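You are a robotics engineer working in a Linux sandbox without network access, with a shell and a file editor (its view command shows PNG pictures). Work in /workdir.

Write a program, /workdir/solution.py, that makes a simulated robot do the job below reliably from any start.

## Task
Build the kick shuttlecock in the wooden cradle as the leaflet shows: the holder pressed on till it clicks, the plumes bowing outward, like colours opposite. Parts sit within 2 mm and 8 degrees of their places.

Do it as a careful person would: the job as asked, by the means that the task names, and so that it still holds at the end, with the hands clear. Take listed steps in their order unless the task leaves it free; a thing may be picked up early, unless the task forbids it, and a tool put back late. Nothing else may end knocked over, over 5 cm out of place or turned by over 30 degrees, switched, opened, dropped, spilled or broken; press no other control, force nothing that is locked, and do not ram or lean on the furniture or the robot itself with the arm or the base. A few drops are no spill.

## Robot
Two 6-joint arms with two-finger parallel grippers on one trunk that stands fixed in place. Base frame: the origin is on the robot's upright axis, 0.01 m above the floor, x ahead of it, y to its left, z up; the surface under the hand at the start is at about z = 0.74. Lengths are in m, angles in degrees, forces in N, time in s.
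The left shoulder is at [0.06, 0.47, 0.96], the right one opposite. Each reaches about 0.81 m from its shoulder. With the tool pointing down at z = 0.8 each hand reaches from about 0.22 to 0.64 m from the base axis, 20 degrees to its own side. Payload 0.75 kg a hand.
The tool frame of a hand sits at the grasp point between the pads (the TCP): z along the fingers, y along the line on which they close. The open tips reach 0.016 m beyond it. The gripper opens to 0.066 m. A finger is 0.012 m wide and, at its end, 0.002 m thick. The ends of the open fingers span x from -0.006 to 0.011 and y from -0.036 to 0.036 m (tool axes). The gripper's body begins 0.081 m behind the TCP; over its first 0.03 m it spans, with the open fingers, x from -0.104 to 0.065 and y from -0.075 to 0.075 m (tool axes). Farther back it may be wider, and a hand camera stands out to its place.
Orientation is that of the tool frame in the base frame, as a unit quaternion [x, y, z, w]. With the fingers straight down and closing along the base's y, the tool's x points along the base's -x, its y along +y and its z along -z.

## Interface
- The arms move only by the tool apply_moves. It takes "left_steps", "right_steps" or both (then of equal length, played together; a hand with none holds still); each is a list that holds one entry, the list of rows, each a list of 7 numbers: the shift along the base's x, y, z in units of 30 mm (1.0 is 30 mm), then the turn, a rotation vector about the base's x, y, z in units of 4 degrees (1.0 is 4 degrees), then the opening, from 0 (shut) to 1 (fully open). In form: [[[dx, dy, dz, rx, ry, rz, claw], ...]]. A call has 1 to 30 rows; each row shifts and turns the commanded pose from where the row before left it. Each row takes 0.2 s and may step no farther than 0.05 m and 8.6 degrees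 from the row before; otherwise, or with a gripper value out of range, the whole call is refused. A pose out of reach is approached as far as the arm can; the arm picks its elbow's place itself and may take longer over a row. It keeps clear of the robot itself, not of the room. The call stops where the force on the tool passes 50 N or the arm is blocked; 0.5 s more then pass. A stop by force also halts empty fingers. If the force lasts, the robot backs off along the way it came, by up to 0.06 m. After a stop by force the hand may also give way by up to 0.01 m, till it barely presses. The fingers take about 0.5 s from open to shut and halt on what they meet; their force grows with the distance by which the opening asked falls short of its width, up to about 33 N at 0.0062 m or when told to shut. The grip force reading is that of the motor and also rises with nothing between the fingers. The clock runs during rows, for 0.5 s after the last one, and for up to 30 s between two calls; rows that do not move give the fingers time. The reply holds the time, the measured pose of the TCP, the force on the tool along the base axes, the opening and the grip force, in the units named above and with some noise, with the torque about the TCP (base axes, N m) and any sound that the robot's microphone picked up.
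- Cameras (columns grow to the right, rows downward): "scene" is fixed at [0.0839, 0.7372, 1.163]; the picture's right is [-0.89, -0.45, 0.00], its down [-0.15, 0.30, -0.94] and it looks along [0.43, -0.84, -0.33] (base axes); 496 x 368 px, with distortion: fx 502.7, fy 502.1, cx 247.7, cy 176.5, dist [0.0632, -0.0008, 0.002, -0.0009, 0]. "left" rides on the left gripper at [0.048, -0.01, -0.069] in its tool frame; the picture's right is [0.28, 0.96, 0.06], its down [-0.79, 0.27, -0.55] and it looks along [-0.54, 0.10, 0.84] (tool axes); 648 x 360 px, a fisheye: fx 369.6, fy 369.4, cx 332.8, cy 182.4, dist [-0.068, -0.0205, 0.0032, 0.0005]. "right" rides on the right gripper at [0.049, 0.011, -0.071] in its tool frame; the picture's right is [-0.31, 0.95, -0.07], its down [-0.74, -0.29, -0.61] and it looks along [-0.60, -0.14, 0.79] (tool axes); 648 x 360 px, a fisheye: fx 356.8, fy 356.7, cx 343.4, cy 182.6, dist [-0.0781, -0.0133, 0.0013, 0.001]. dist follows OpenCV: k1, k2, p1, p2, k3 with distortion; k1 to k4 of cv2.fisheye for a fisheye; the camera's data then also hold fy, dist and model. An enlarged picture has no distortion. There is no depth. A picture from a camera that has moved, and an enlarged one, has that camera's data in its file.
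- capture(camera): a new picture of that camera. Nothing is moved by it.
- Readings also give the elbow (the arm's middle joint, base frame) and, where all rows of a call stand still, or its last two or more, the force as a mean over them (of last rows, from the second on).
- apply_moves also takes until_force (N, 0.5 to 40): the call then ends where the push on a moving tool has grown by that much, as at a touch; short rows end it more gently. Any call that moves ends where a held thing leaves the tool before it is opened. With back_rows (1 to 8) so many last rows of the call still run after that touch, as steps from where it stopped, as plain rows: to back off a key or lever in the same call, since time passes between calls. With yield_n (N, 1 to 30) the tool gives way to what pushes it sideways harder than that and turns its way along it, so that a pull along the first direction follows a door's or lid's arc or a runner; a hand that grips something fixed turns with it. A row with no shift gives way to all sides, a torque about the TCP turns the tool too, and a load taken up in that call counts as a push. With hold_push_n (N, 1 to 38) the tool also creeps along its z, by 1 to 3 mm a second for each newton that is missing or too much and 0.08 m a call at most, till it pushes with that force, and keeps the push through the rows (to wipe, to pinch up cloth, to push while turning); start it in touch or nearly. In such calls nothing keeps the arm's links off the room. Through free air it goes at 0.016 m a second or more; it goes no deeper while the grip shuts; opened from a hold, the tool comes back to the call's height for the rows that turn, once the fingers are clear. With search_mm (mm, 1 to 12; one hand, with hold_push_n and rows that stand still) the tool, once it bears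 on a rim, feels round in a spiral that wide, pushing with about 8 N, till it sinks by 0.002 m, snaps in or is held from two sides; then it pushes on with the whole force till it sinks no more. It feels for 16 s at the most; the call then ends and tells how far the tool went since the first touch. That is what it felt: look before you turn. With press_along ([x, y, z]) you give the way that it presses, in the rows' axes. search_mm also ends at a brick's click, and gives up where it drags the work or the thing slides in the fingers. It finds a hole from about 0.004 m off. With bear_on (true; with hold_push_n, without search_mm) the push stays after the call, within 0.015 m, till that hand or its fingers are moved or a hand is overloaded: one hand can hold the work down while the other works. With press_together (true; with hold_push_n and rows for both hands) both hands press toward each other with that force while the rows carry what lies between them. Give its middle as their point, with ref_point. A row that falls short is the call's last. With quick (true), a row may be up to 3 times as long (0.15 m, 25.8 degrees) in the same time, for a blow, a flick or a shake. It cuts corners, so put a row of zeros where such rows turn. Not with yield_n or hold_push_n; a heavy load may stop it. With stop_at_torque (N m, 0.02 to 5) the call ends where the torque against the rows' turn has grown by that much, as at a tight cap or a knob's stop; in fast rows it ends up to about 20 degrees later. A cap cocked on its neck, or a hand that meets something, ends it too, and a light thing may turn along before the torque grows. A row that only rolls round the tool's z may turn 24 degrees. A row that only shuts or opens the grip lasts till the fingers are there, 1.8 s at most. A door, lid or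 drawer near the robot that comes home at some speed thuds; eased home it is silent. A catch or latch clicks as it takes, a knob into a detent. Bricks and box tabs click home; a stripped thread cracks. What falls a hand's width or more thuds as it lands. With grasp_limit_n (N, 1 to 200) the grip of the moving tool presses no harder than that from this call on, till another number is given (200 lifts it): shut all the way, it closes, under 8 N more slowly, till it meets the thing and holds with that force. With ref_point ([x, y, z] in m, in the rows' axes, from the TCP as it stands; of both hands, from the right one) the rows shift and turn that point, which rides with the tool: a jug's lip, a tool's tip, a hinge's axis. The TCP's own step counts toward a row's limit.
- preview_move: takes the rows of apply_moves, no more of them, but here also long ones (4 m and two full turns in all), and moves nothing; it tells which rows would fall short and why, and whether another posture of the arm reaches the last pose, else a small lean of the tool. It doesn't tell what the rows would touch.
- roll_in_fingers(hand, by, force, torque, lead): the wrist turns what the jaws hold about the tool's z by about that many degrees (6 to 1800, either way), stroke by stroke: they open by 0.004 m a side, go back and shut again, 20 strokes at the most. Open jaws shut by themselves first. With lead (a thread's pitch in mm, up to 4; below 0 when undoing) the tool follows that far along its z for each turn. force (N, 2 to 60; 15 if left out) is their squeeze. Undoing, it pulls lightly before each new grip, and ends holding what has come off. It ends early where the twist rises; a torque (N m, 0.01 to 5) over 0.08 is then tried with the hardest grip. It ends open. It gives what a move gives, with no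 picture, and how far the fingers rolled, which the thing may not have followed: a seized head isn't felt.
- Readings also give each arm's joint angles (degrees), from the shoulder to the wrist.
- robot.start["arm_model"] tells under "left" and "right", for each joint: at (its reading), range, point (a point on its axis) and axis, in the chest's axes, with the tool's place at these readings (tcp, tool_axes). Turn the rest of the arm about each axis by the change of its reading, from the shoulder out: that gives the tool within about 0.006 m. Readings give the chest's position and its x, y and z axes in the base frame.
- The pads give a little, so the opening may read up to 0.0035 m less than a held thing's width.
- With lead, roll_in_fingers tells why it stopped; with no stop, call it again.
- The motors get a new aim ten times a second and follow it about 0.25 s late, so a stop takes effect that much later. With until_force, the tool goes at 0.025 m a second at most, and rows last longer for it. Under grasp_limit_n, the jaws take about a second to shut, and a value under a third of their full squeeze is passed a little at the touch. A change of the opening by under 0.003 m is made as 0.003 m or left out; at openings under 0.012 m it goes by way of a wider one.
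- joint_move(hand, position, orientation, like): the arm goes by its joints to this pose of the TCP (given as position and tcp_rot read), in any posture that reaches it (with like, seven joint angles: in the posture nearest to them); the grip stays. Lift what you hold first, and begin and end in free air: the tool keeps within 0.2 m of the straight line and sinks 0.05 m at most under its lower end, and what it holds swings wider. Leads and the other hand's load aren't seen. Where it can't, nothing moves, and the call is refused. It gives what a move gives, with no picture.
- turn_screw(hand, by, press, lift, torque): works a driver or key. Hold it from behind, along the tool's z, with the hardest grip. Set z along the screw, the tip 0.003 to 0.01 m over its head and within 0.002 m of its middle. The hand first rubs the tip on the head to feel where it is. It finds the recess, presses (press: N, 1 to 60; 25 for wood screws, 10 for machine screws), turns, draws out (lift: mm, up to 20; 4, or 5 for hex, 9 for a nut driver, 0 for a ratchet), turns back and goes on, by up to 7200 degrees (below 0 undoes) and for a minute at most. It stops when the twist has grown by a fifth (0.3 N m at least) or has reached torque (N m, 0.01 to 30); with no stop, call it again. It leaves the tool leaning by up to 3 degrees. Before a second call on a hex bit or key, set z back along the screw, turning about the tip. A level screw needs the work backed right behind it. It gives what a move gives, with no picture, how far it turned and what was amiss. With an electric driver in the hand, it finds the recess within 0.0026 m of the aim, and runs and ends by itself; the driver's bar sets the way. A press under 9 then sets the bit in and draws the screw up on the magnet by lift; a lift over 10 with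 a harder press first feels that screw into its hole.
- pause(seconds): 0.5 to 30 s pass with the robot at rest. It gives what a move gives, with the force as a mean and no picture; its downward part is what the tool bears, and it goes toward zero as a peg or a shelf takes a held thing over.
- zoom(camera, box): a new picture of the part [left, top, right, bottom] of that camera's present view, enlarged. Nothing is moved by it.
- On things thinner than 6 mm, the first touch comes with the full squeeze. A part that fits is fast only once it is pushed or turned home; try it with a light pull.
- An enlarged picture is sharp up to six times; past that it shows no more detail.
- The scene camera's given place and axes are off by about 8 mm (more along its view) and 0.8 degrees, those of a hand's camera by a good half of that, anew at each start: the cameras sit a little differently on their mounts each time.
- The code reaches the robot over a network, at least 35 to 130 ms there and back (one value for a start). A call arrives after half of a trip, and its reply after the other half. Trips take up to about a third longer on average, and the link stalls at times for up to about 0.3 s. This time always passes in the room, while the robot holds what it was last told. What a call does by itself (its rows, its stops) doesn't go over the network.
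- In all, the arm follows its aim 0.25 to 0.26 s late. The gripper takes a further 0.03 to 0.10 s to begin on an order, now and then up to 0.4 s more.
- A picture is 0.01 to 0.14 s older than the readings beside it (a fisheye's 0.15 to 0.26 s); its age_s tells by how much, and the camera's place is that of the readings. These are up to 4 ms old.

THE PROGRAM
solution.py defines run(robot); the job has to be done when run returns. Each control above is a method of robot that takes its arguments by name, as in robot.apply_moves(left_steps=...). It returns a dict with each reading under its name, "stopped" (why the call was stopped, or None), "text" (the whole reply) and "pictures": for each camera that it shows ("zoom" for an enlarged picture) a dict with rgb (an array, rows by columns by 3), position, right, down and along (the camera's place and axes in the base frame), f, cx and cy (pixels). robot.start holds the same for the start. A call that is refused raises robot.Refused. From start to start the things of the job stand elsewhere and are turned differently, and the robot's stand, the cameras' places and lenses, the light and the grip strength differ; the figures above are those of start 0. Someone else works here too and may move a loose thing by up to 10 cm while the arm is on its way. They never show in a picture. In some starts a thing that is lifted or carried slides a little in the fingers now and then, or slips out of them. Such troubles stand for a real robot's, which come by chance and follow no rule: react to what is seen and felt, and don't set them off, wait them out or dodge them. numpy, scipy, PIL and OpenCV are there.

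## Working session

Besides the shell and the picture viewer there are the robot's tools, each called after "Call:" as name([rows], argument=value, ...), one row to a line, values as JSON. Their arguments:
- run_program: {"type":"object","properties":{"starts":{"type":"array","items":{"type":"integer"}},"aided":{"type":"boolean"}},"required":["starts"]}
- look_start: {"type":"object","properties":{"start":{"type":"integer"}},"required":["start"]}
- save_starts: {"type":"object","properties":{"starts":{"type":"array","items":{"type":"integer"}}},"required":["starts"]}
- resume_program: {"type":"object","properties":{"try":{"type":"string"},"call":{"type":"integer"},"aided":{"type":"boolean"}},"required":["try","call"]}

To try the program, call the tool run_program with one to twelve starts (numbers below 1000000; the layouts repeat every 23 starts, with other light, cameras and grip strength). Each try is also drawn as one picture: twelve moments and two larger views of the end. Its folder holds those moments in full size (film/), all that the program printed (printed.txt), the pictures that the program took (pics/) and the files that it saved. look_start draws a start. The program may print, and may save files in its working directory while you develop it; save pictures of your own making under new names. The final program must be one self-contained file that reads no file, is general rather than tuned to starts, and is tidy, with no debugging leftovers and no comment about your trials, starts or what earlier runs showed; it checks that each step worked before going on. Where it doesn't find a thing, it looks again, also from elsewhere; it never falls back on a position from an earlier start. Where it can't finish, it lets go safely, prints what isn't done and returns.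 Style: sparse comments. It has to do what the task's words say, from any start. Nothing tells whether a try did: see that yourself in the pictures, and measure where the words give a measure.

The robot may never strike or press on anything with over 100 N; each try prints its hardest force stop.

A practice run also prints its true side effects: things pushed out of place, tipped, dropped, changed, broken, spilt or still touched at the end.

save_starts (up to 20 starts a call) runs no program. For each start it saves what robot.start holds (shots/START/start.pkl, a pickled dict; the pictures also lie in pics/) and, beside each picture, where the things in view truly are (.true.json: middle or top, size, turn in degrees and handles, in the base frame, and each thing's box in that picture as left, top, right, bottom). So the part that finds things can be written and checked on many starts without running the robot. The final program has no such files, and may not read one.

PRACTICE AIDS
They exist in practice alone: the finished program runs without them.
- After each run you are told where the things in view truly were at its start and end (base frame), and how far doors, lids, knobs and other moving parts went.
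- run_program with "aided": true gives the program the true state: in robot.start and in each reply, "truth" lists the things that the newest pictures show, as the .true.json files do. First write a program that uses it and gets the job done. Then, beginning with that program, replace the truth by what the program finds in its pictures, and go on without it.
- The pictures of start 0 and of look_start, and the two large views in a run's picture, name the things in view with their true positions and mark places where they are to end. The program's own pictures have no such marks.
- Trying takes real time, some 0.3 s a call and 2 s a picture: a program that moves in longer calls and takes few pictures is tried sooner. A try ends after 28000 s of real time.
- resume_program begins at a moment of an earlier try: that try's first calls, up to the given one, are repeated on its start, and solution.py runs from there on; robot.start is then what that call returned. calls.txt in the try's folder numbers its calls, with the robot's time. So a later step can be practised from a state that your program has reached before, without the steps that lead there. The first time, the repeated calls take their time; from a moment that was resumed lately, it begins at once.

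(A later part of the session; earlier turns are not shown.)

```bash
cd /workdir && cat src/e_*.py src/f_*.py src/g_*.py
```

```text
# ---------------------------------------------------------------- finding the parts

def doubt(shift, turn):
    return np.r_[shift * MM * np.ones(3), turn * np.full(3, DEG), 1e-5]


FIXED, FIRM, NEAR, HELD = doubt(0.01, 0.01), doubt(0.5, 1), doubt(1.5, 1.5), doubt(2, 6)
LEVEL, LOOSE = doubt(10, (0.3, 0.3, 20)), doubt(10, 20)
ANY_SIZE = np.r_[np.zeros(6), 0.05]
FAINT, FAIR, GOOD, SURE = 0.28, 0.4, 0.55, 0.68
STROKE = 0.01


def freedom(T):
    return LEVEL if abs(T[2, 2]) > 0.9999 else LOOSE


def sample(image, uv):
    flat = np.float32(uv).reshape(-1, 2)
    rows = np.resize(flat, (len(flat) // 4096 + 1, min(len(flat), 4096), 2))
    return cv2.remap(image, rows, None, cv2.INTER_LINEAR).ravel()[:len(flat)].reshape(uv.shape[:-1])


@lru_cache(120)
def colour_map(view, colour, blur):
    if blur:
        return cv2.GaussianBlur(colour_map(view, colour, 0), (0, 0), blur * view.f) * view.clear
    like = likeness(colour, view.image)
    if colour == 'white':
        pale = view.image.min(-1)
        ridge = cv2.morphologyEx(pale, cv2.MORPH_TOPHAT, np.ones((int(0.02 * view.f) * 2 + 1,) * 2))
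        like *= np.clip(5 * ridge / (pale + 0.01) - 0.4, 0, 1)
    return like


def evidence(views, colour, points, blur=0.002):
    """How much the views agree that these points of the room have this colour."""
    total = count = 0
    for view in views:
        uv = view.project(points)
        total, count = total + sample(colour_map(view, colour, blur), uv), count + sample(view.clear, uv)
    return total / np.maximum(count + 0.3, 2.5)


def showing(views, point, most=8):
    good = [v for v in views if sample(v.clear, v.project([point]))[0] > 0.5]
    return sorted(good, key=lambda v: norm(v.T[:3, 3] - point))[:most]


class Part(Body):
    """A body that is looked for by a ring of its colour and pinched across its width at one of the heights in grips.

    It enters its seat at the height entry, at most play off the middle, and is let go at the height rest.
    """
    width, grips, skews, squeeze = 0, (), (0,), 200
    entry, rest, play, lean = 0, 0, 0.6, 7.5
    seat = aim = None

    def __init__(self, name, shape, colour, ring_height, ring_radii):
        super().__init__(shape)
        self.name, self.colour = name, colour
        self.mark, self.radii = ring_height * MM * UP, np.array(ring_radii) * MM

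    @property
    def mm(self):
        return MM * self.scale

    @property
    def opening(self):
        return round(self.width * self.mm + STROKE, 3)

    def axis_at(self, height):
        return pose(p=height * self.mm * UP)

    def awkwardness(self, height, yaw, lean):
        return np.minimum(0.6 * lean ** 2, 1.5)

    def settled(self, yaw):
        """The yaw to which a pinch at this yaw turns the part."""
        return yaw

    def pinched(self):
        """Where shutting fingers bring the part in their frame."""
        axis = self.axis_at(self.pivot[2] / self.mm)
        A = self.T @ axis
        along = unit(A[:3, 2] * [1, 0, 1])
        R = rot(unit(np.cross(A[:3, 2], along)) * np.arcsin(abs(A[1, 2]))) @ A[:3, :3]
        yaw = angle_about(along, R[:, 1], np.eye(3)[1])
        return pose(R, A[:3, 3] * [1, 0, 1]) @ turn('z', yaw - self.settled(yaw)) @ inv(axis)

    def slips(self, count):
        """Poses in the hand that the part may have slipped to, the likelier ones first."""
        spread = np.sqrt(np.arange(1, count + 1) / 30) * np.c_[[20 * DEG, 35 * DEG, 6 * MM]]
        swing, roll, slide = np.random.default_rng(0).normal(0, spread)
        axis = self.axis_at(self.pivot[2] / self.mm)
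        rolled = self.T @ axis @ turn('z', roll) @ pose(p=np.outer(slide, UP)) @ inv(axis)
        return pose(p=PINCH) @ turn('y', swing) @ pose(p=-PINCH) @ rolled

    def fills(self, gap):
        """Whether the part can be between fingers that have shut this far."""
        return gap > self.width * self.mm / 4

    def upright(self, T):
        return T

    def marked_at(self, R, place):
        return pose(R, place - R @ self.mark * self.scale)

    def patterns(self, x, y):
        r, (inner, outer) = np.hypot(x, y), self.radii * self.scale
        yield (r >= inner) & (r <= outer), (r < inner - 4 * MM) | (abs(r - outer - 8 * MM) < 4 * MM)

    def spots(self, views, low, high):
        """The places in a box whose colours look most like this part's."""
        cell = np.array([2.5, 2.5, 4]) * MM
        points = np.stack(np.meshgrid(*map(np.arange, low, high, cell), indexing='ij'), axis=-1)
        colour = np.stack([evidence(views, self.colour, layer) for layer in np.moveaxis(points, 2, 0)], axis=-1)
        score = np.max([cv2.filter2D(colour, -1, on / on.sum() - off / off.sum())
                        for on, off in self.patterns(*np.mgrid[-16:17, -16:17] * cell[0])], axis=0)
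        peaks = (score == ndimage.maximum_filter(score, (7, 7, 5))) & (score > 0.12)
        return points[peaks][np.argsort(-score[peaks] * self.promise(views, points[peaks]))]

    def promise(self, views, places):
        return 1

    def guesses(self, views, place, fallen):
        turns = np.array([(0, 0, spin) for spin in (0, 30, 60)] + [(0, 180, 0)]
                         + [(yaw, tilt, 0) for yaw in range(0, 360, 40) for tilt in (40, 90, 135)] * fallen)
        return self.marked_at(Rotation.from_euler('ZYZ', turns, degrees=True).as_matrix(), place)

    def search(self, views, low, high, others, hints, count, first):
        """Bodies like this one, at the hinted poses or elsewhere in a box, the best match first."""
        found, tried = [], 0

        def attempt(T):
            body = Body(self.shape, T, self.scale)
            fit({body: freedom(T) + first * ANY_SIZE}, showing(views, apply(T, self.mark)), 5 * MM, others)
            mark = apply(body.T, self.mark * body.scale)
            rivals = [b for b in found if b.shows(self.colour, mark)]
            if all(b.match < body.match for b in rivals) and not any(b.shows(self.colour, mark) for b in others):
                found[:] = [b for b in found if b not in rivals] + [body]

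        def sure():
            return [b for b in found if b.match > SURE]

        for T in hints:
            attempt(T)
        for place in self.spots(views, low, high) if len(sure()) < count else ():
            near = showing(views, place)
            if len(near) > 1 and not any(b.shows(self.colour, place) for b in sure() + others):
                tried += 1
                for T in self.guesses(near, place, not first):
                    attempt(T)
            if len(sure()) >= count or tried == 10:
                break
        log(self.name, np.sort([b.match for b in found])[::-1])  # dev
        return sorted([b for b in found if b.match > FAIR], key=lambda b: -b.match)


class Foot(Part):
    width, grips, squeeze, squash = 7, (18.5,), 2, 0.8 * MM
    entry, rest, play, lean = 3, 4.5, 0.45, 3.5

    def __init__(self):
        super().__init__('rubber foot', FOOT, 'black', 7, (0, 17))


class Disc(Part):
    squeeze = 10

    def __init__(self, name, colour, radius, height, level):
        super().__init__(name, disc_shape(colour, radius, height), colour, height, (4, radius - 0.7))
        self.width, self.grips, self.level = 2 * radius, (height / 2,), level
        self.entry, self.rest = PIN_TOP - level, PIN_TOP - level + 1.5

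    def upright(self, T):
        return T if T[2, 2] > 0 else T @ pose(p=self.mark * self.scale) @ turn('x', np.pi)


class Holder(Part):
    width, grips, level = 23.9, (17,), 17
    entry = PIN_TOP - level

    def __init__(self):
        super().__init__('feather holder', HOLDER, 'blue', 14, (0, 11))


class Plume(Part):
    """Pinched by its plug, its shaft or the faces of its vane."""
    width, grips, skews = 2.8, (11, 29, 48, 93, 107, 120), (0, 15, -15, 30, -30, 45, -45)
    entry = 14

    def __init__(self, vane):
        super().__init__(vane + ' plume', plume_shape(vane), 'white', 25, (0, 0))
        self.vane = vane

    def axis_at(self, height):
        slope = np.arctan((spine(height + 4) - spine(height - 4)) / 8)
        return pose(rot([0, slope, 0]), np.array([spine(height), 0, height]) * self.mm)

    def awkwardness(self, height, yaw, lean):
        on_shaft = abs(height - 29) / 100 + np.exp((abs(np.cos(lean)) - 0.75) / 0.1) + 2.5 * (yaw - self.settled(yaw)) ** 2
        on_vane = height / 80 + 11 * np.cos(yaw) ** 2
        return np.where(height < 58, on_shaft, on_vane)

    def settled(self, yaw):
        return yaw - wrap(yaw, np.pi / 2)

    def fills(self, gap):
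        return super().fills(gap) or self.pivot[2] > 55 * self.mm

    def patterns(self, x, y):
        for angle in np.arange(0, 180, 10) * DEG:
            along, across = abs(x * np.cos(angle) + y * np.sin(angle)), abs(y * np.cos(angle) - x * np.sin(angle))
            yield (along < 22 * MM) & (across < 1.3 * MM), (along < 22 * MM) & (abs(across - 6 * MM) < 2 * MM)

    def promise(self, views, places):
        """How much of the vane's colour lies at the right distance from each place."""
        round_it = np.concatenate([circle(r, z, sides=120) for r in (65, 80) for z in range(-16, 21, 4)]) * MM
        return np.clip([evidence(views, self.vane, place + round_it).max() for place in places], 0.02, 0.4)

    def guesses(self, views, place, fallen):
        """The pose that puts shaft and vane on their colours, by a random search."""
        rng = np.random.default_rng(0)
        shaft = np.array([(spine(z), 0, z) for z in (2, 8, 15, 25, 35, 45, 54, 62)]) * MM * self.scale
        vane = np.array([(spine(z), y, z) for z, w in ((72, 4), (88, 9), (108, 9), (120, 4)) for y in (-w, w)])
        vane = vane * MM * self.scale
        R = Rotation.from_euler('ZYZ', rng.uniform((0, 50, 0), (360, 120, 360), (20000, 3)), degrees=True).as_matrix()
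        places = place + rng.normal(0, MM, (20000, 3)) + R[:, :, 2] * rng.normal(0, 8 * MM, (20000, 1))
        for blur in np.repeat([0.008, 0.005, 0.002], 3):
            T = self.marked_at(R, places)
            score = np.sqrt(evidence(views, 'white', apply(T, shaft), blur)).mean(1) ** 3
            score *= 0.02 + np.sqrt(evidence(views, self.vane, apply(T, vane), blur)).mean(1)
            best = np.repeat(np.argsort(-score)[:100], 20)
            R = R[best] @ rot(rng.normal(0, [5 * blur, 5 * blur, 50 * blur], (2000, 3)))
            places = places[best] + rng.normal(0, 0.15 * blur, (2000, 3)) + R[:, :, 2] * rng.normal(0, 2 * MM, (2000, 1))
        return T[best[:1]]


# ---------------------------------------------------------------- the room

CELL = 1.5 * MM
AREA = np.array([(0.2, -0.5), (0.76, 0.5)])


def mismatch(views, images, z):
    """For each cell of the work area, how much the views disagree if it is at this height."""
    size = tuple(np.ceil((AREA[1] - AREA[0]) / CELL).astype(int))
    total, squares, count = np.zeros(size + (9,), np.float32), np.zeros(size, np.float32), np.zeros(size, np.float32)
    for view, image in zip(views, images):
        lens = np.array([[view.f, 0, view.centre[0]], [0, view.f, view.centre[1]], [0, 0, 1]])
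        plane = np.c_[[0, CELL, 0], [CELL, 0, 0], np.r_[AREA[0], z] - view.T[:3, 3]]
        flat = cv2.warpPerspective(image, lens @ view.T[:3, :3].T @ plane, size[::-1], flags=cv2.INTER_LINEAR | cv2.WARP_INVERSE_MAP)
        seen = cv2.erode(np.uint8(flat[..., 3] > 0.99), None)
        x, y, w, h = cv2.boundingRect(seen)
        if min(w, h) > 2:
            part = np.s_[y:y + h, x:x + w]
            colour = np.ascontiguousarray(flat[part][..., :3])
            slope = np.dstack([cv2.Sobel(colour, -1, 1, 0), cv2.Sobel(colour, -1, 0, 1)])
            slope /= np.sqrt(np.einsum('ijk,ijk->ij', slope, slope) + 0.05)[..., None]
            looks = np.dstack([slope, cv2.transform(colour, 4 * np.eye(3) - 1.1)]) * seen[part][..., None]
            total[part] += looks
            squares[part] += np.einsum('ijk,ijk->ij', looks, looks)
            count[part] += seen[part]
    common = np.einsum('ijk,ijk->ij', total, total) / np.maximum(count, 1)
    return np.where(count < 3, np.nan, np.sqrt(np.abs(squares - common) / np.maximum(count - 1, 1)))


def height_map(views, table, parts):
    """Heights over the table of all but the parts, by a plane sweep with semi-global smoothing."""
    images = []
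    for view in views:
        rays = view.ray(np.transpose(np.indices(view.size)))
        covered = np.zeros(view.clear.shape, np.uint8)
        for part in parts:
            for corners in part.shape.pieces:
                outline = np.int32(view.project(apply(part.pose_in(view), part.scale * corners)).clip(-9999, 9999))
                cv2.fillConvexPoly(covered, cv2.convexHull(outline), 1)
        usable = view.clear * (1 - cv2.dilate(covered, None)) * (-rays[..., 2] > (view.T[2, 3] - table) / 0.6)
        images.append(np.dstack([np.log(view.image + 0.05), usable]))
    heights = np.arange(0, 90, 2.5) * MM
    cost = np.array([mismatch(views, images, table + h) for h in heights])
    cost = np.minimum(cost - np.nanmedian(cost[0]), 0.2)
    cost = np.where(np.isnan(cost), np.nan_to_num(cost[0]), cost) + np.float32(1.8 * heights + 0.05 * (heights > 0))[:, None, None]
    total = np.zeros_like(cost)
    for axis in (1, 2):
        for way in (1, -1):
            run = np.zeros_like(cost.take(0, axis))
            for line, out in zip(np.moveaxis(cost, axis, 0)[::way], np.moveaxis(total, axis, 0)[::way]):
                run = run - run.min(0)
                run = line + np.minimum(np.minimum(run, 1.2), ndimage.minimum_filter1d(run, 3, axis=0) + 0.3)
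                out += run
    return ndimage.grey_opening(ndimage.median_filter(heights[total.argmin(0)], 3), 3)


def room_points(heights, table, marks):
    """Points on the tops and walls of a height map, and columns under the marks on tall things."""
    foot = ndimage.minimum_filter(heights, 3)
    levels = np.arange(5, 90, 2.5)[:, None, None] * MM
    k, i, j = np.nonzero((levels < heights + MM) & (levels > foot - MM))
    low = np.c_[AREA[0] + CELL * np.c_[i, j], table + levels.ravel()[k]]
    tall = marks[marks[:, 2] > table + 0.07]
    tall = tall[(norm(tall[:, None] - tall) < 0.04).sum(1) > 3]
    columns = [(x, y, z) for x, y, top in tall for z in np.arange(top + 0.02, table, -0.01)]
    return thinned(np.r_[low, np.reshape(columns, (-1, 3))], 2.5 * MM)


# ---------------------------------------------------------------- planning

PARK = np.radians([0, -10, 90, 0, 90, 0])
AMPLE = 0.02
LINK_RADIUS = 0.045
HOPELESS = 40


def backed(T, by):
    return T @ pose(p=(0, 0, -by))


def short_of(T):
    return shifted(backed(T, 0.022), 0.03 * UP)


def margin(points):
    """The room left round points of the hand, which grows away from the finger tips."""
    return 0.06 * norm(points - PINCH).clip(0, 0.15)


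def hand_clearance(poses, shape, points):
    out = []
    for back in inv(poses):
        x, y, z = local = back[:3, :3] @ points.T + back[:3, 3:]
        near = local.T[(np.maximum(abs(x), abs(y)) < 0.07 - z) & (abs(x + 0.025) < 0.12) & (abs(y) < 0.105) & (z > -0.23)]
        out.append(np.min(shape.gaps(near).min(1) - margin(near), initial=AMPLE))
    return np.array(out)


def tightness(clearance):
    return 2.5 * np.exp(-clearance / (3 * MM))


def strain(chain, q):
    """A cost for postures near a joint's end, a straight elbow or a straight wrist."""
    spare = np.minimum(q - chain.range[:, 0], chain.range[:, 1] - q) / DEG + [0, 2.5, 0, 0, 0, 0]
    _, _, elbow, twist, wrist, roll = np.moveaxis(q / DEG, -1, 0)
    cost = np.exp((8 - spare) / 4).sum(-1) + np.exp((38 - elbow) / 8) + np.exp((20 - wrist) / 6)
    return np.where((spare.min(-1) > 3) & (elbow > 27) & (wrist > 10), cost + (twist / 300) ** 2 + (roll / 400) ** 2, np.inf)


def link_axes(chain, q):
    shoulder, elbow, wrist = np.moveaxis(chain.links(q), -2, 0)
    return np.concatenate([np.linspace(shoulder, elbow, 8, axis=-2), np.linspace(elbow, wrist, 12, axis=-2)], axis=-2)


def arm_points(arm, q, hand=True):
    ball = LINK_RADIUS * unit(box(*[(-1, 0, 1)] * 3))
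    links = (link_axes(arm.chain, q)[:, None] + ball).reshape(-1, 3)
    return np.r_[links, apply(arm.chain.fk(q), hand_shape(round(arm.gap, 3)).skin)] if hand else links


class Space:
    """What one arm has to keep clear of; load holds the points of what it carries, in the tool frame."""

    def __init__(self, arm, table, points, hand, load=None):
        self.arm, self.chain, self.table, self.points, self.hand, self.load = arm, arm.chain, table, points, hand, load
        self.coarse, self.corners = cKDTree(thinned(points, 8 * MM)), np.concatenate(hand.pieces)

    def clearance(self, q):
        T = self.chain.fk(q)
        tips = cKDTree(T[:, :3, 3])
        near = [points[tips.query(points, distance_upper_bound=r)[0] < r] for points, r in ((self.points, 0.05), (self.coarse.data, 0.24))]
        x, _, z = np.moveaxis(apply(T, self.corners), -1, 0)
        gaps = [hand_clearance(T, self.hand, np.concatenate(near))[:, None], x - 0.13,
                z - self.table + 4 * MM - 2 * margin(self.corners),
                self.coarse.query(link_axes(self.chain, q), distance_upper_bound=0.08)[0] - LINK_RADIUS - 0.01]
        if self.load is not None:
            load = apply(T, self.load)
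            gaps += [self.coarse.query(load, distance_upper_bound=0.03)[0] - 3 * MM, load[..., 2] - self.table]
        return np.concatenate(gaps, axis=1).min(1)

    def dislike(self, poses):
        """A cost for tool poses like those at which something has gone wrong."""
        weight = np.array([2, 2, 2, 15])
        return sum(2 * np.exp(-np.sum(((poses - T) * weight) ** 2, axis=(1, 2))) for T in self.arm.failures)

    def cost(self, poses, rise, back=0.05):
        """How awkward each tool pose is, with the ways straight up and straight back from it."""
        flat = poses.reshape(-1, 4, 4)
        _, first, copies = np.unique(flat.round(5) + 0, axis=0, return_index=True, return_inverse=True)
        T = flat[first]
        q = self.chain.ik(np.array([T, backed(T, 0.015), shifted(T, 0.5 * rise * UP), backed(T, back), shifted(T, rise * UP)]))
        cost = strain(self.chain, q).max(0) + self.dislike(T)
        cost[apply(T, self.corners)[..., 2].min(1) < self.table - 6 * MM] = np.inf
        able = cost < HOPELESS
        if able.any():
            cost[able] += sum(share * tightness(self.clearance(q[k, able])) for k, share in enumerate((0.6, 0.3, 0.3)))
        return cost[copies].reshape(poses.shape[:-2])

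    def path(self, goal):
        """Joint positions that lead to the goal: straight if that is clear, else by way of raised ones."""
        rng, ends = np.random.default_rng(0), np.array([self.arm.q, goal])
        poses, at_ends = self.chain.fk(ends), self.clearance(ends)
        best, best_path = -np.inf, None
        for k in range(60):
            way = rng.normal((0, 0, 1), 0.6, (2, 3)) - poses[:, :3, 2] * rng.uniform(0, 1, (2, 1))
            vias = [q for q in self.chain.ik(shifted(poses, way * min(0.02 + 0.006 * k, 0.12))) if k and strain(self.chain, q) < HOPELESS]
            if k > 10 and k % 2:
                vias.insert(len(vias) // 2, PARK + (ends.mean(0) - PARK) * rng.uniform(0, 1, 6))
            path = [ends[0], *vias, goal]
            q = np.concatenate([np.linspace(a, b, int(norm((b - a) * [40, 40, 30, 14, 14, 9])) + 2) for a, b in zip(path, path[1:])])
            from_ends = norm(self.chain.fk(q)[:, None, :3, 3] - poses[:, :3, 3])
            spare = np.min(self.clearance(q) - np.minimum(np.min(at_ends - 3 * MM + 0.15 * from_ends, axis=1), 0.8 * AMPLE))
            if spare > best:
                best, best_path = spare, path[1:]
            if best >= 0:
                break
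        log('  path', self.arm.side, k, best / MM, at_ends / MM) if k > 10 else 0  # dev
        if best < -12 * MM:
            raise Trouble(f'the {self.arm.side} arm has no free way')
        return best_path

    def viewpoint(self, point, rival, hides, nearest):
        """A posture that shows a point from the side, across the line of sight of a camera at rival."""
        heading, slope, roll, distance = grid(np.arange(0, 360, 12) * DEG, np.array([12, 22, 34, 48, 65]) * DEG,
                                              np.arange(0, 360, 45) * DEG, np.geomspace(nearest, nearest + 0.16, 4))
        T = pose(p=point) @ turn('z', heading) @ turn('y', np.pi / 2 + slope) @ turn('z', roll)
        T = T @ pose(p=-np.c_[0.03 - 0.38 * distance, 0 * distance, distance])
        q, eyes = self.chain.ik(T), apply(T, self.arm.mount[:3, 3])
        sight = unit(eyes - point)
        cost = strain(self.chain, q) + 6 * distance + 2.5 * dot(sight, unit(rival - point)) ** 2 + 3 * (sight[:, 2] - 0.45) ** 2
        cost += self.dislike(T)
        marks = point + box(*[(-6 * MM, 6 * MM)] * 3)
        best, choice = HOPELESS, None
        for batch in np.array_split(np.argsort(cost)[:1200], 30):
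            batch = batch[cost[batch] < best]
            for k in batch[self.clearance(q[batch]) > 0.9 * AMPLE] if len(batch) else ():
                total = cost[k] + 4 * hides(marks, eyes[k]).mean()
                if total < best:
                    best, choice = total, q[k]
        if choice is None:
            raise Trouble(f'the {self.arm.side} arm has no place to look from')
        return choice


class Grasps:
    """Tool poses in a part's frame that pinch it: first as the fingers meet it, held after it has turned in them."""

    def __init__(self, part, askew):
        height, yaw, lean = grid(part.grips, np.arange(0, 360, 15) * DEG, np.arange(-180, 180, 5 if askew else 10) * DEG)
        axes, tools = np.array([part.axis_at(h) for h in height]), turn('y', np.pi + lean) @ pose(p=-PINCH)
        first, held = axes @ turn('z', yaw) @ turn('x', askew * DEG) @ tools, axes @ turn('z', part.settled(yaw)) @ tools
        self.opening = round(part.opening + abs(askew) / 3 * MM, 3)
        cost = part.awkwardness(height, yaw, lean)
        able = cost < 4.2
        skin = thinned(part.shape.skin * part.scale, 3 * MM)
        for G, opening in ((first, self.opening), (held, part.opening)):
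            able[able] = hand_clearance(G[able], hand_shape(opening - 4 * MM), skin) > 0
        steady = able & (cost < 3) & (abs(yaw - part.settled(yaw)) < DEG)
        self.first, self.first_cost = first[able], cost[able] + abs(askew) / 8
        self.held, self.held_cost = (grasps(part).held, grasps(part).held_cost) if askew else (first[steady], cost[steady])
        self.becomes = cdist(*((G * [1, 1, 1, 50]).reshape(-1, 16) for G in (held[able], self.held))).argmin(1)


@lru_cache(48)
def grasps(part, askew=0):
    return Grasps(part, askew)


def handover_cost(part, given, taken):
    """A rough cost for each pair of grasps: the hands should face each other and pinch at different places."""
    a, b = (apply(G, PINCH + np.outer([-0.5, 0.5], [0, part.width * part.scale, 0])) for G in (given, taken))
    apart = np.minimum(cdist(a[:, 0], b[:, 0]), cdist(a[:, 0], b[:, 1])) > 12 * MM
    return np.where(apart, 1.5 + np.exp((given[:, :3, 2] @ taken[:, :3, 2].T + 0.2) / 0.15), np.inf)
```

```bash
cd /workdir && head -330 src/h_*.py
```

```text
# ---------------------------------------------------------------- the bench

SURVEY = np.radians([
    (15, -5, 110, -10, 70, -70), (15, 5, 110, -35, 35, -50), (15, 40, 40, 30, 115, -25), (15, 25, 75, -10, 110, -10),
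    (60, 45, 40, -40, 80, -10), (50, 0, 115, 40, 40, -5), (20, 15, 90, 20, 90, 10), (15, 5, 100, 10, 100, 20),
    (15, 5, 105, 35, 45, 25), (60, 15, 80, -15, 100, 30), (35, 35, 50, 10, 60, 105), (70, 30, 60, -40, 95, 145)])
SPIN = turn('z', np.arange(0, 360, 15) * DEG)


class Bench:
    """The arms, the parts and the room round them."""

    def __init__(self, robot):
        self.arms = {side: Arm(robot, side) for side in SIDES}
        self.arms['left'].other, self.arms['right'].other = self.arms['right'], self.arms['left']
        self.cradle, self.foot, self.holder = Part('cradle', CRADLE, 'steel', 15, (20, 26)), Foot(), Holder()
        self.washer = Disc('steel washer', 'steel', 13.76, 2, 9)
        self.red, self.yellow = Disc('red disc', 'red', 17.65, 3, 11), Disc('yellow disc', 'yellow', 17.65, 3, 14)
        self.plumes = [Plume(vane) for vane in ('pink', 'pink', 'green', 'green')]
        self.parts = [self.cradle, self.foot, self.holder, self.red, self.yellow, *self.plumes, self.washer]
        self.order = [self.foot, self.washer, self.red, self.yellow, self.holder, *self.plumes]
        self.decoys, self.marks, self.table, self.room = [], None, 0.745, np.zeros((0, 3))
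        self.postures, self.rng = SURVEY, np.random.default_rng(0)

    def known(self):
        return [p for p in self.parts if p.T is not None] + self.decoys

    def loose(self):
        return [p for p in self.order if p.T is not None and p.seat is None and not p.hand]

    def seated(self):
        return [p for p in self.order if p.seat is not None]

    def where(self, part):
        return self.arms[part.hand].T @ part.T if part.hand else part.T

    def skin(self, part):
        return apply(self.where(part), part.shape.skin * part.scale)

    def seats(self, part):
        """What a part goes on, and its free seats there."""
        if part is self.foot:
            return self.cradle, shifted(SPIN, 12 * part.mm * UP)
        if part not in self.plumes:
            return self.foot, shifted(SPIN[::6 if part is self.holder else 1], part.level * part.mm * UP)
        seats = pose(SOCKETS[:, :3, :3], (SOCKETS[:, :3, 3] - part.entry * UP) * part.mm)[part.vane == 'pink'::2]
        taken = [p.seat for p in self.seated() if p is not part]
        return self.holder, np.array([T for T in seats if not any(np.allclose(T, other) for other in taken)])

    def seat_of(self, part):
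        """The seat in which a part sits, or None."""
        base, seats = self.seats(part)
        for seat, miss in zip(seats, between(seats, inv(base.T) @ part.T)):
            if norm(miss[:3]) < 2 * MM and norm(miss[3:6 if part in self.plumes else 5]) < part.lean * DEG:
                return seat
        return None

    def displaced(self, views):
        """The parts, from the top of the stack down, that the views do not show in their seats."""
        seated, out = self.seated(), []
        doubts = {p: NEAR if p in self.plumes else FIRM for p in seated}
        fit({self.cradle: FIXED, **doubts}, showing(views, self.foot.T[:3, 3] + 0.04 * UP), 3 * MM, self.known(), 1.5 * MM)
        log('  stack', snap('stack', showing(views, self.foot.T[:3, 3] + 0.04 * UP)[::-1]))  # dev
        for part in seated[::-1]:
            log('   ', part.name, part.match, part.seen, between(part.seat, inv(self.seats(part)[0].T) @ part.T) / MD)  # dev
            if part.belied(FAIR) or self.seat_of(part) is None:
                out.append(part)
            elif part not in self.plumes:
                break
        return out

    def survey(self):
        """Looks over the work area with both hands, each time from other places, and maps what is there."""
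        views, postures = [], self.postures
        self.postures = SURVEY + self.rng.normal(0, [5, 2, 2, 6, 5, 10], SURVEY.shape) * DEG
        for arm in self.arms.values():
            self.go(arm.other, PARK)
            self.spread(arm, OPEN)
            for q in postures[self.space(arm).clearance(postures) > 0.9 * AMPLE]:
                if strain(arm.chain, q) < HOPELESS:
                    self.go(arm, q)
                    views.append(arm.zoom(np.array([0, -0.1, 1]), 0.6))
        if self.marks is None:
            self.marks = calibrate(list(self.arms.values()), views)
        for part in self.displaced(views) if self.seated() else ():
            part.seat = None
        self.recognise(views)
        self.room = room_points(height_map(views, self.table, [p for p in self.parts if p.T is not None]), self.table, self.marks)
        colour_map.cache_clear()
        keep_views(self, views)  # dev

    def recognise(self, views):
        """Finds the cradle and each loose part in these views."""
        first = self.cradle.T is None
        low, high = np.r_[AREA[0], self.table - 0.012], np.r_[AREA[1], self.table + 0.055]
        for part in self.parts[not first:]:
            twins = [p for p in self.parts if p.name == part.name and p.seat is None]
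            if part in twins[:1]:
                others = [p for p in self.known() if p not in twins]
                hints = [T for p in twins for T in (p.T, p.aim) if T is not None]
                count = len(twins) + (2 - len(self.decoys[:2])) * (part is self.washer)
                found = part.search(views, low, high, others, hints, count, first)
                for twin in twins:
                    twin.T = None
                for twin, body in zip(twins, self.washers(found) if part is self.washer else found):
                    twin.T, twin.scale = part.upright(body.T), body.scale
            if self.cradle.T is None:
                raise Trouble('the cradle is not to be seen')
        if first:
            known = [p for p in self.parts if p.T is not None]
            scale = np.median([p.scale for p in known])
            for part in self.parts:
                part.scale = scale
            for part in known:
                fit({part: freedom(part.T)}, showing(views, part.T[:3, 3]), 2 * MM, known)
            yaw = np.arctan2(self.cradle.T[1, 0], self.cradle.T[0, 0])
            self.cradle.T = self.cradle.T @ turn('z', wrap(yaw, np.pi / 2) - yaw)
            self.table = self.cradle.T[2, 3]

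    def washers(self, found):
        """The washer lies beside the coloured discs; steel discs that lie beside each other belong to another kit."""
        def beside(body, others):
            return sum(norm(o.T[:3, 3] - body.T[:3, 3]) < 0.082 for o in others if o is not body and o.T is not None)

        steel = [b for b in found if b.match > SURE] + self.decoys
        merit = {b: b.match - GOOD + beside(b, (self.red, self.yellow)) / 5 - beside(b, steel) / 2 for b in found}
        best = [b for b in sorted(found, key=merit.get) if merit[b] > 0 and b.match > 0.5][-1:]
        self.decoys = [b for b in steel if b not in best]
        return best

    def space(self, arm, part=None, beside=None, opening=None):
        """The room of an arm as things stand or, given a part, for pinching that; beside stands for the other arm."""
        points, load = [self.room], None
        for body in self.known():
            if body is not part and body.hand == arm.side:
                load = apply(body.T, thinned(body.shape.skin * body.scale, 5 * MM))
            elif body is not part:
                points.append(self.skin(body))
        if beside is not None or not part:
            points.append(arm_points(arm.other, arm.other.q) if beside is None else beside)
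        narrow = round(part.opening - STROKE if part else arm.gap, 3)
        wide = max(opening or narrow + STROKE * bool(part), narrow)
        return Space(arm, self.table, np.concatenate(points), hand_shape(wide, wide - narrow), load)

    def cramped(self, arm, opening=None):
        return self.space(arm, opening=opening).clearance(arm.q[None])[0] < AMPLE / 2

    def go(self, arm, q):
        if np.isnan(q).any():
            raise Trouble(f'a pose is out of the {arm.side} arm\'s reach')
        if np.abs(q - arm.q).max() > 2 * DEG:
            arm.follow(self.space(arm).path(q), 0.7)

    def spread(self, arm, opening):
        if opening > arm.opening and self.cramped(arm, opening):
            self.go(arm, PARK)
        arm.grip(opening)

    def watch(self, arm, point, rival, poses=(), nearest=0.085):
        """Puts the other hand's camera where it sees a point beside this arm, also when that is at these poses."""
        postures = [arm.q, *(arm.chain.ik(T) for T in poses)]
        postures = [q for q in postures if not np.isnan(q).any()]
        screens = [Body(hand_shape(round(arm.gap, 3)), arm.chain.fk(q)) for q in postures]
        screens += [p for p in self.plumes if p.seat is not None]
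        room = cKDTree(self.room)

        def hides(marks, eye):
            hidden = room.query(np.linspace(marks, eye, 40), distance_upper_bound=4 * MM)[0].min(0) < 1
            for body in screens:
                local = apply(inv(body.T), np.r_[marks, [eye]]) / body.scale
                hidden |= body.shape.crossed(local[:-1], local[-1], MM).any(1)
            return hidden

        self.spread(arm.other, OPEN)
        space = self.space(arm.other, beside=np.concatenate([arm_points(arm, q) for q in postures]))
        self.go(arm.other, space.viewpoint(point, rival, hides, nearest))


# ---------------------------------------------------------------- handling the parts

HOVER = 0.024


class Lost(Trouble):
    def __init__(self, part):
        super().__init__(f'the {part.name} is not where it was expected')


class Handler(Bench):
    def prospects(self, part, seats):
        """For each arm and grasp, the cost of getting the part from there into one of the seats."""
        G, awkward = grasps(part).held, grasps(part).held_cost
        handover = handover_cost(part, G, G)
        best = direct = {arm: awkward + self.seating(arm, part, seats[:, None] @ G).min(0) for arm in self.arms.values()}
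        for _ in range(3):
            best = {arm: np.minimum(direct[arm], awkward + (handover + best[arm.other]).min(1)) for arm in direct}
        log('  direct', np.array([d.min() for d in direct.values()]))  # dev
        return best

    def seating(self, arm, part, poses, beside=None):
        """The cost of putting a part in, for each tool pose at which it would be in its seat."""
        return self.space(arm, part, beside).cost(shifted(poses, part.rest * part.mm * UP), HOVER + (part.entry - part.rest) * part.mm)

    def best_pick(self, part, prospects):
        """The cost, arm, grasp and opening of the best way to pick a part up."""
        best = HOPELESS, None, None, None
        for askew in part.skews:
            for arm, onward in prospects.items():
                if onward.min() + abs(askew) / 8 < best[0]:
                    g = grasps(part, askew) if askew else grasps(part)
                    cost = g.first_cost + (onward - g.held_cost)[g.becomes]
                    able = cost < best[0]
                    if able.any():
                        cost[able] += self.space(arm, part, opening=g.opening).cost(part.T @ g.first[able], 0.04, 0.022)
                    if cost.min() < best[0]:
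                        best = cost.min(), arm, g.first[cost.argmin()], g.opening
        return best

    def look_at(self, arm, body):
        return arm.look(apply(self.where(body), body.shape.middle), body.shape.radius + 12 * MM)

    def close_on(self, arm, part, grasp):
        """From a little way off, brings the open fingers round a part by sight and shuts them."""
        body = Body(part.shape, self.where(part), part.scale)
        others = [p for p in self.known() if p is not part]
        tips = np.concatenate(hand_shape(arm.opening).pieces)
        for spread, reach, back, within in ((NEAR, 5, 16, 1.5), (FIRM, 2, 5, 1), (FIRM, 2, 0, 0.6), (FIRM, 2, 0, 0.8)):
            view = self.look_at(arm, body)
            fit({body: spread}, [view], reach * MM, others, 0.01 * MM)
            log('  close', part.name, body.match, round(body.seen), between(self.where(part), body.T) / MD, snap('close', [view]))  # dev
            if body.belied(FAIR if spread is NEAR else FAINT):
                raise Lost(part)
            goal = backed(body.T @ grasp, back * MM)
            goal = shifted(goal, max(self.table + 0.2 * MM - apply(goal, tips)[:, 2].min(), 0) * UP)
            arm.settle(goal, PINCH, within * MM, 5)
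        part.T, part.hand = inv(arm.T) @ body.T, arm.side
        part.T = part.pinched()
        arm.grip(0, part.squeeze)

    def refit(self, part, views, reach, wobble, also=(), slips=30):
        """Fits a part to the views, if need be from the poses that it may have slipped to in the hand."""
        starts = part.slips(slips) if part.hand else []
        doubts = {part: HELD, **{p: FIXED for p in also}}
        fit(doubts, views, reach, self.known(), wobble)
        best, choice = part.merit + 0.06, part.T
        first, tries = part.match, 0  # dev
        for T in starts:
            if best > SURE:
                break
            part.T = T
            tries += 1  # dev
            fit(doubts, views, 5 * MM, self.known(), wobble)
            if part.match > GOOD and part.merit > max(best, FAIR):
                best, choice = part.merit, part.T
        part.T = choice
        fit({**doubts, **{p: FIRM for p in also[1:]}}, views, 1.5 * MM, self.known(), wobble)
        log('  refit', part.name, first, part.match, round(part.seen), tries, np.array([p.match for p in also]), np.ravel([v.shift / MM for v in views]).round(1), snap(part.name, views))  # dev
        if part.belied(FAIR) or part.hand and not part.fills(self.arms[part.hand].gap):
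            raise Lost(part)

    def check_hold(self, part, watched=False, slips=30):
        arm = self.arms[part.hand]
        before = part.T  # dev
        views = [self.look_at(a, part) for a in (arm, arm.other)[:1 + watched]]
        self.refit(part, views, 5 * MM, np.array([0.01, 1.5])[:len(views)] * MM, slips=slips)
        log('  hold', arm.gap / MM, between(before, part.T) / MD, 'pinch', part.pivot / MM)  # dev

    def pick(self, part, cost, arm, grasp, opening):
        if cost >= HOPELESS:
            raise Trouble(f'no hand can take the {part.name} to its place')
        log('pick', part.name, arm.side, cost, opening, apply(grasp, PINCH) / MM, (part.T @ grasp)[:3, 2], arm.chain.ik(part.T @ grasp) / DEG)  # dev
        self.go(arm.other, PARK)
        self.spread(arm, opening)
        self.go(arm, arm.chain.ik(short_of(part.T @ grasp)))
        self.close_on(arm, part, grasp)
        arm.glide(shifted(arm.T, 0.035 * UP))
        self.check_hold(part)

    def takings(self, part, onward):
        """The cost of each grasp for the other hand while this one holds the part."""
        G, hand = grasps(part).held, hand_shape(part.opening)
        cost = onward + handover_cost(part, inv(part.T)[None], G)[0]
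        likely, rest = np.split(np.argsort(cost), [120])
        cost[rest], relative = np.inf, part.T @ G[likely]
        cost[likely] += tightness(np.minimum(*(hand_clearance(T, hand, hand.points) for T in (relative, inv(relative)))))
        return cost

    def meeting(self, part, grasp):
        """A posture for the holding arm in which the other can take the part with this grasp."""
        giver = self.arms[part.hand]
        places = self.rng.uniform((0.3, -0.2, 0.1), (0.5, 0.2, 0.3), (8000, 3)) + self.table * UP
        given = pose(Rotation.random(8000, self.rng).as_matrix(), places)
        q, p = (arm.chain.ik(np.array([T, backed(T, 0.05)])) for arm, T in ((giver, given), (giver.other, given @ part.T @ grasp)))
        cost = strain(giver.chain, q).max(0) + strain(giver.other.chain, p).max(0) + 3 * (places[:, 2] - self.table)
        cost += np.exp((0.32 - places[:, 0]) / 0.04) + np.exp(2 - norm(places - self.cradle.T[:3, 3] - 0.1 * UP) / 0.05)
        for k in np.argsort(cost)[:np.sum(cost < HOPELESS)][:150]:
            if self.space(giver, beside=arm_points(giver.other, p[0, k], False)).clearance(q[:, k]).min() > 0.9 * AMPLE:
                if self.space(giver.other, part, arm_points(giver, q[0, k], False)).clearance(p[:, k]).min() > 0.9 * AMPLE:
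                    log('handover', cost[k], q[0, k] / DEG, p[0, k] / DEG, places[k], apply(grasp, PINCH) / MM)  # dev
                    return q[0, k]
        raise Trouble(f'there is no room to hand the {part.name} over')

    def hand_over(self, part, grasp):
        """Passes a part to the other hand, unless that sees it lie otherwise than was planned for."""
        giver, posture = self.arms[part.hand], self.meeting(part, grasp)
        taker, planned = giver.other, part.T @ grasp
        self.go(taker, PARK)
        taker.grip(part.opening)
        self.go(giver, posture)
        self.go(taker, taker.chain.ik(backed(giver.T @ planned, 0.05)))
        self.check_hold(part, True)
        change = between(planned, part.T @ grasp)
        if norm(change[:3]) < 12 * MM and norm(change[3:]) < 10 * DEG:
            self.close_on(taker, part, grasp)
            giver.grip(part.opening)
            giver.glide(backed(giver.T, 0.045))
            self.check_hold(part, True)

    def regrasp(self, part, seats, prospects):
        """Hands a part to and fro until it can go into one of the seats; gives that seat's number."""
        for _ in range(6):
            arm = self.arms[part.hand]
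            direct = self.seating(arm, part, seats @ inv(part.T))
            taken = self.takings(part, prospects[arm.other])
            log('  direct or taken', direct.min(), taken.min())  # dev
            if direct.min() < min(taken.min() + 0.5, HOPELESS):
                return direct.argmin()
            if taken.min() < HOPELESS:
```

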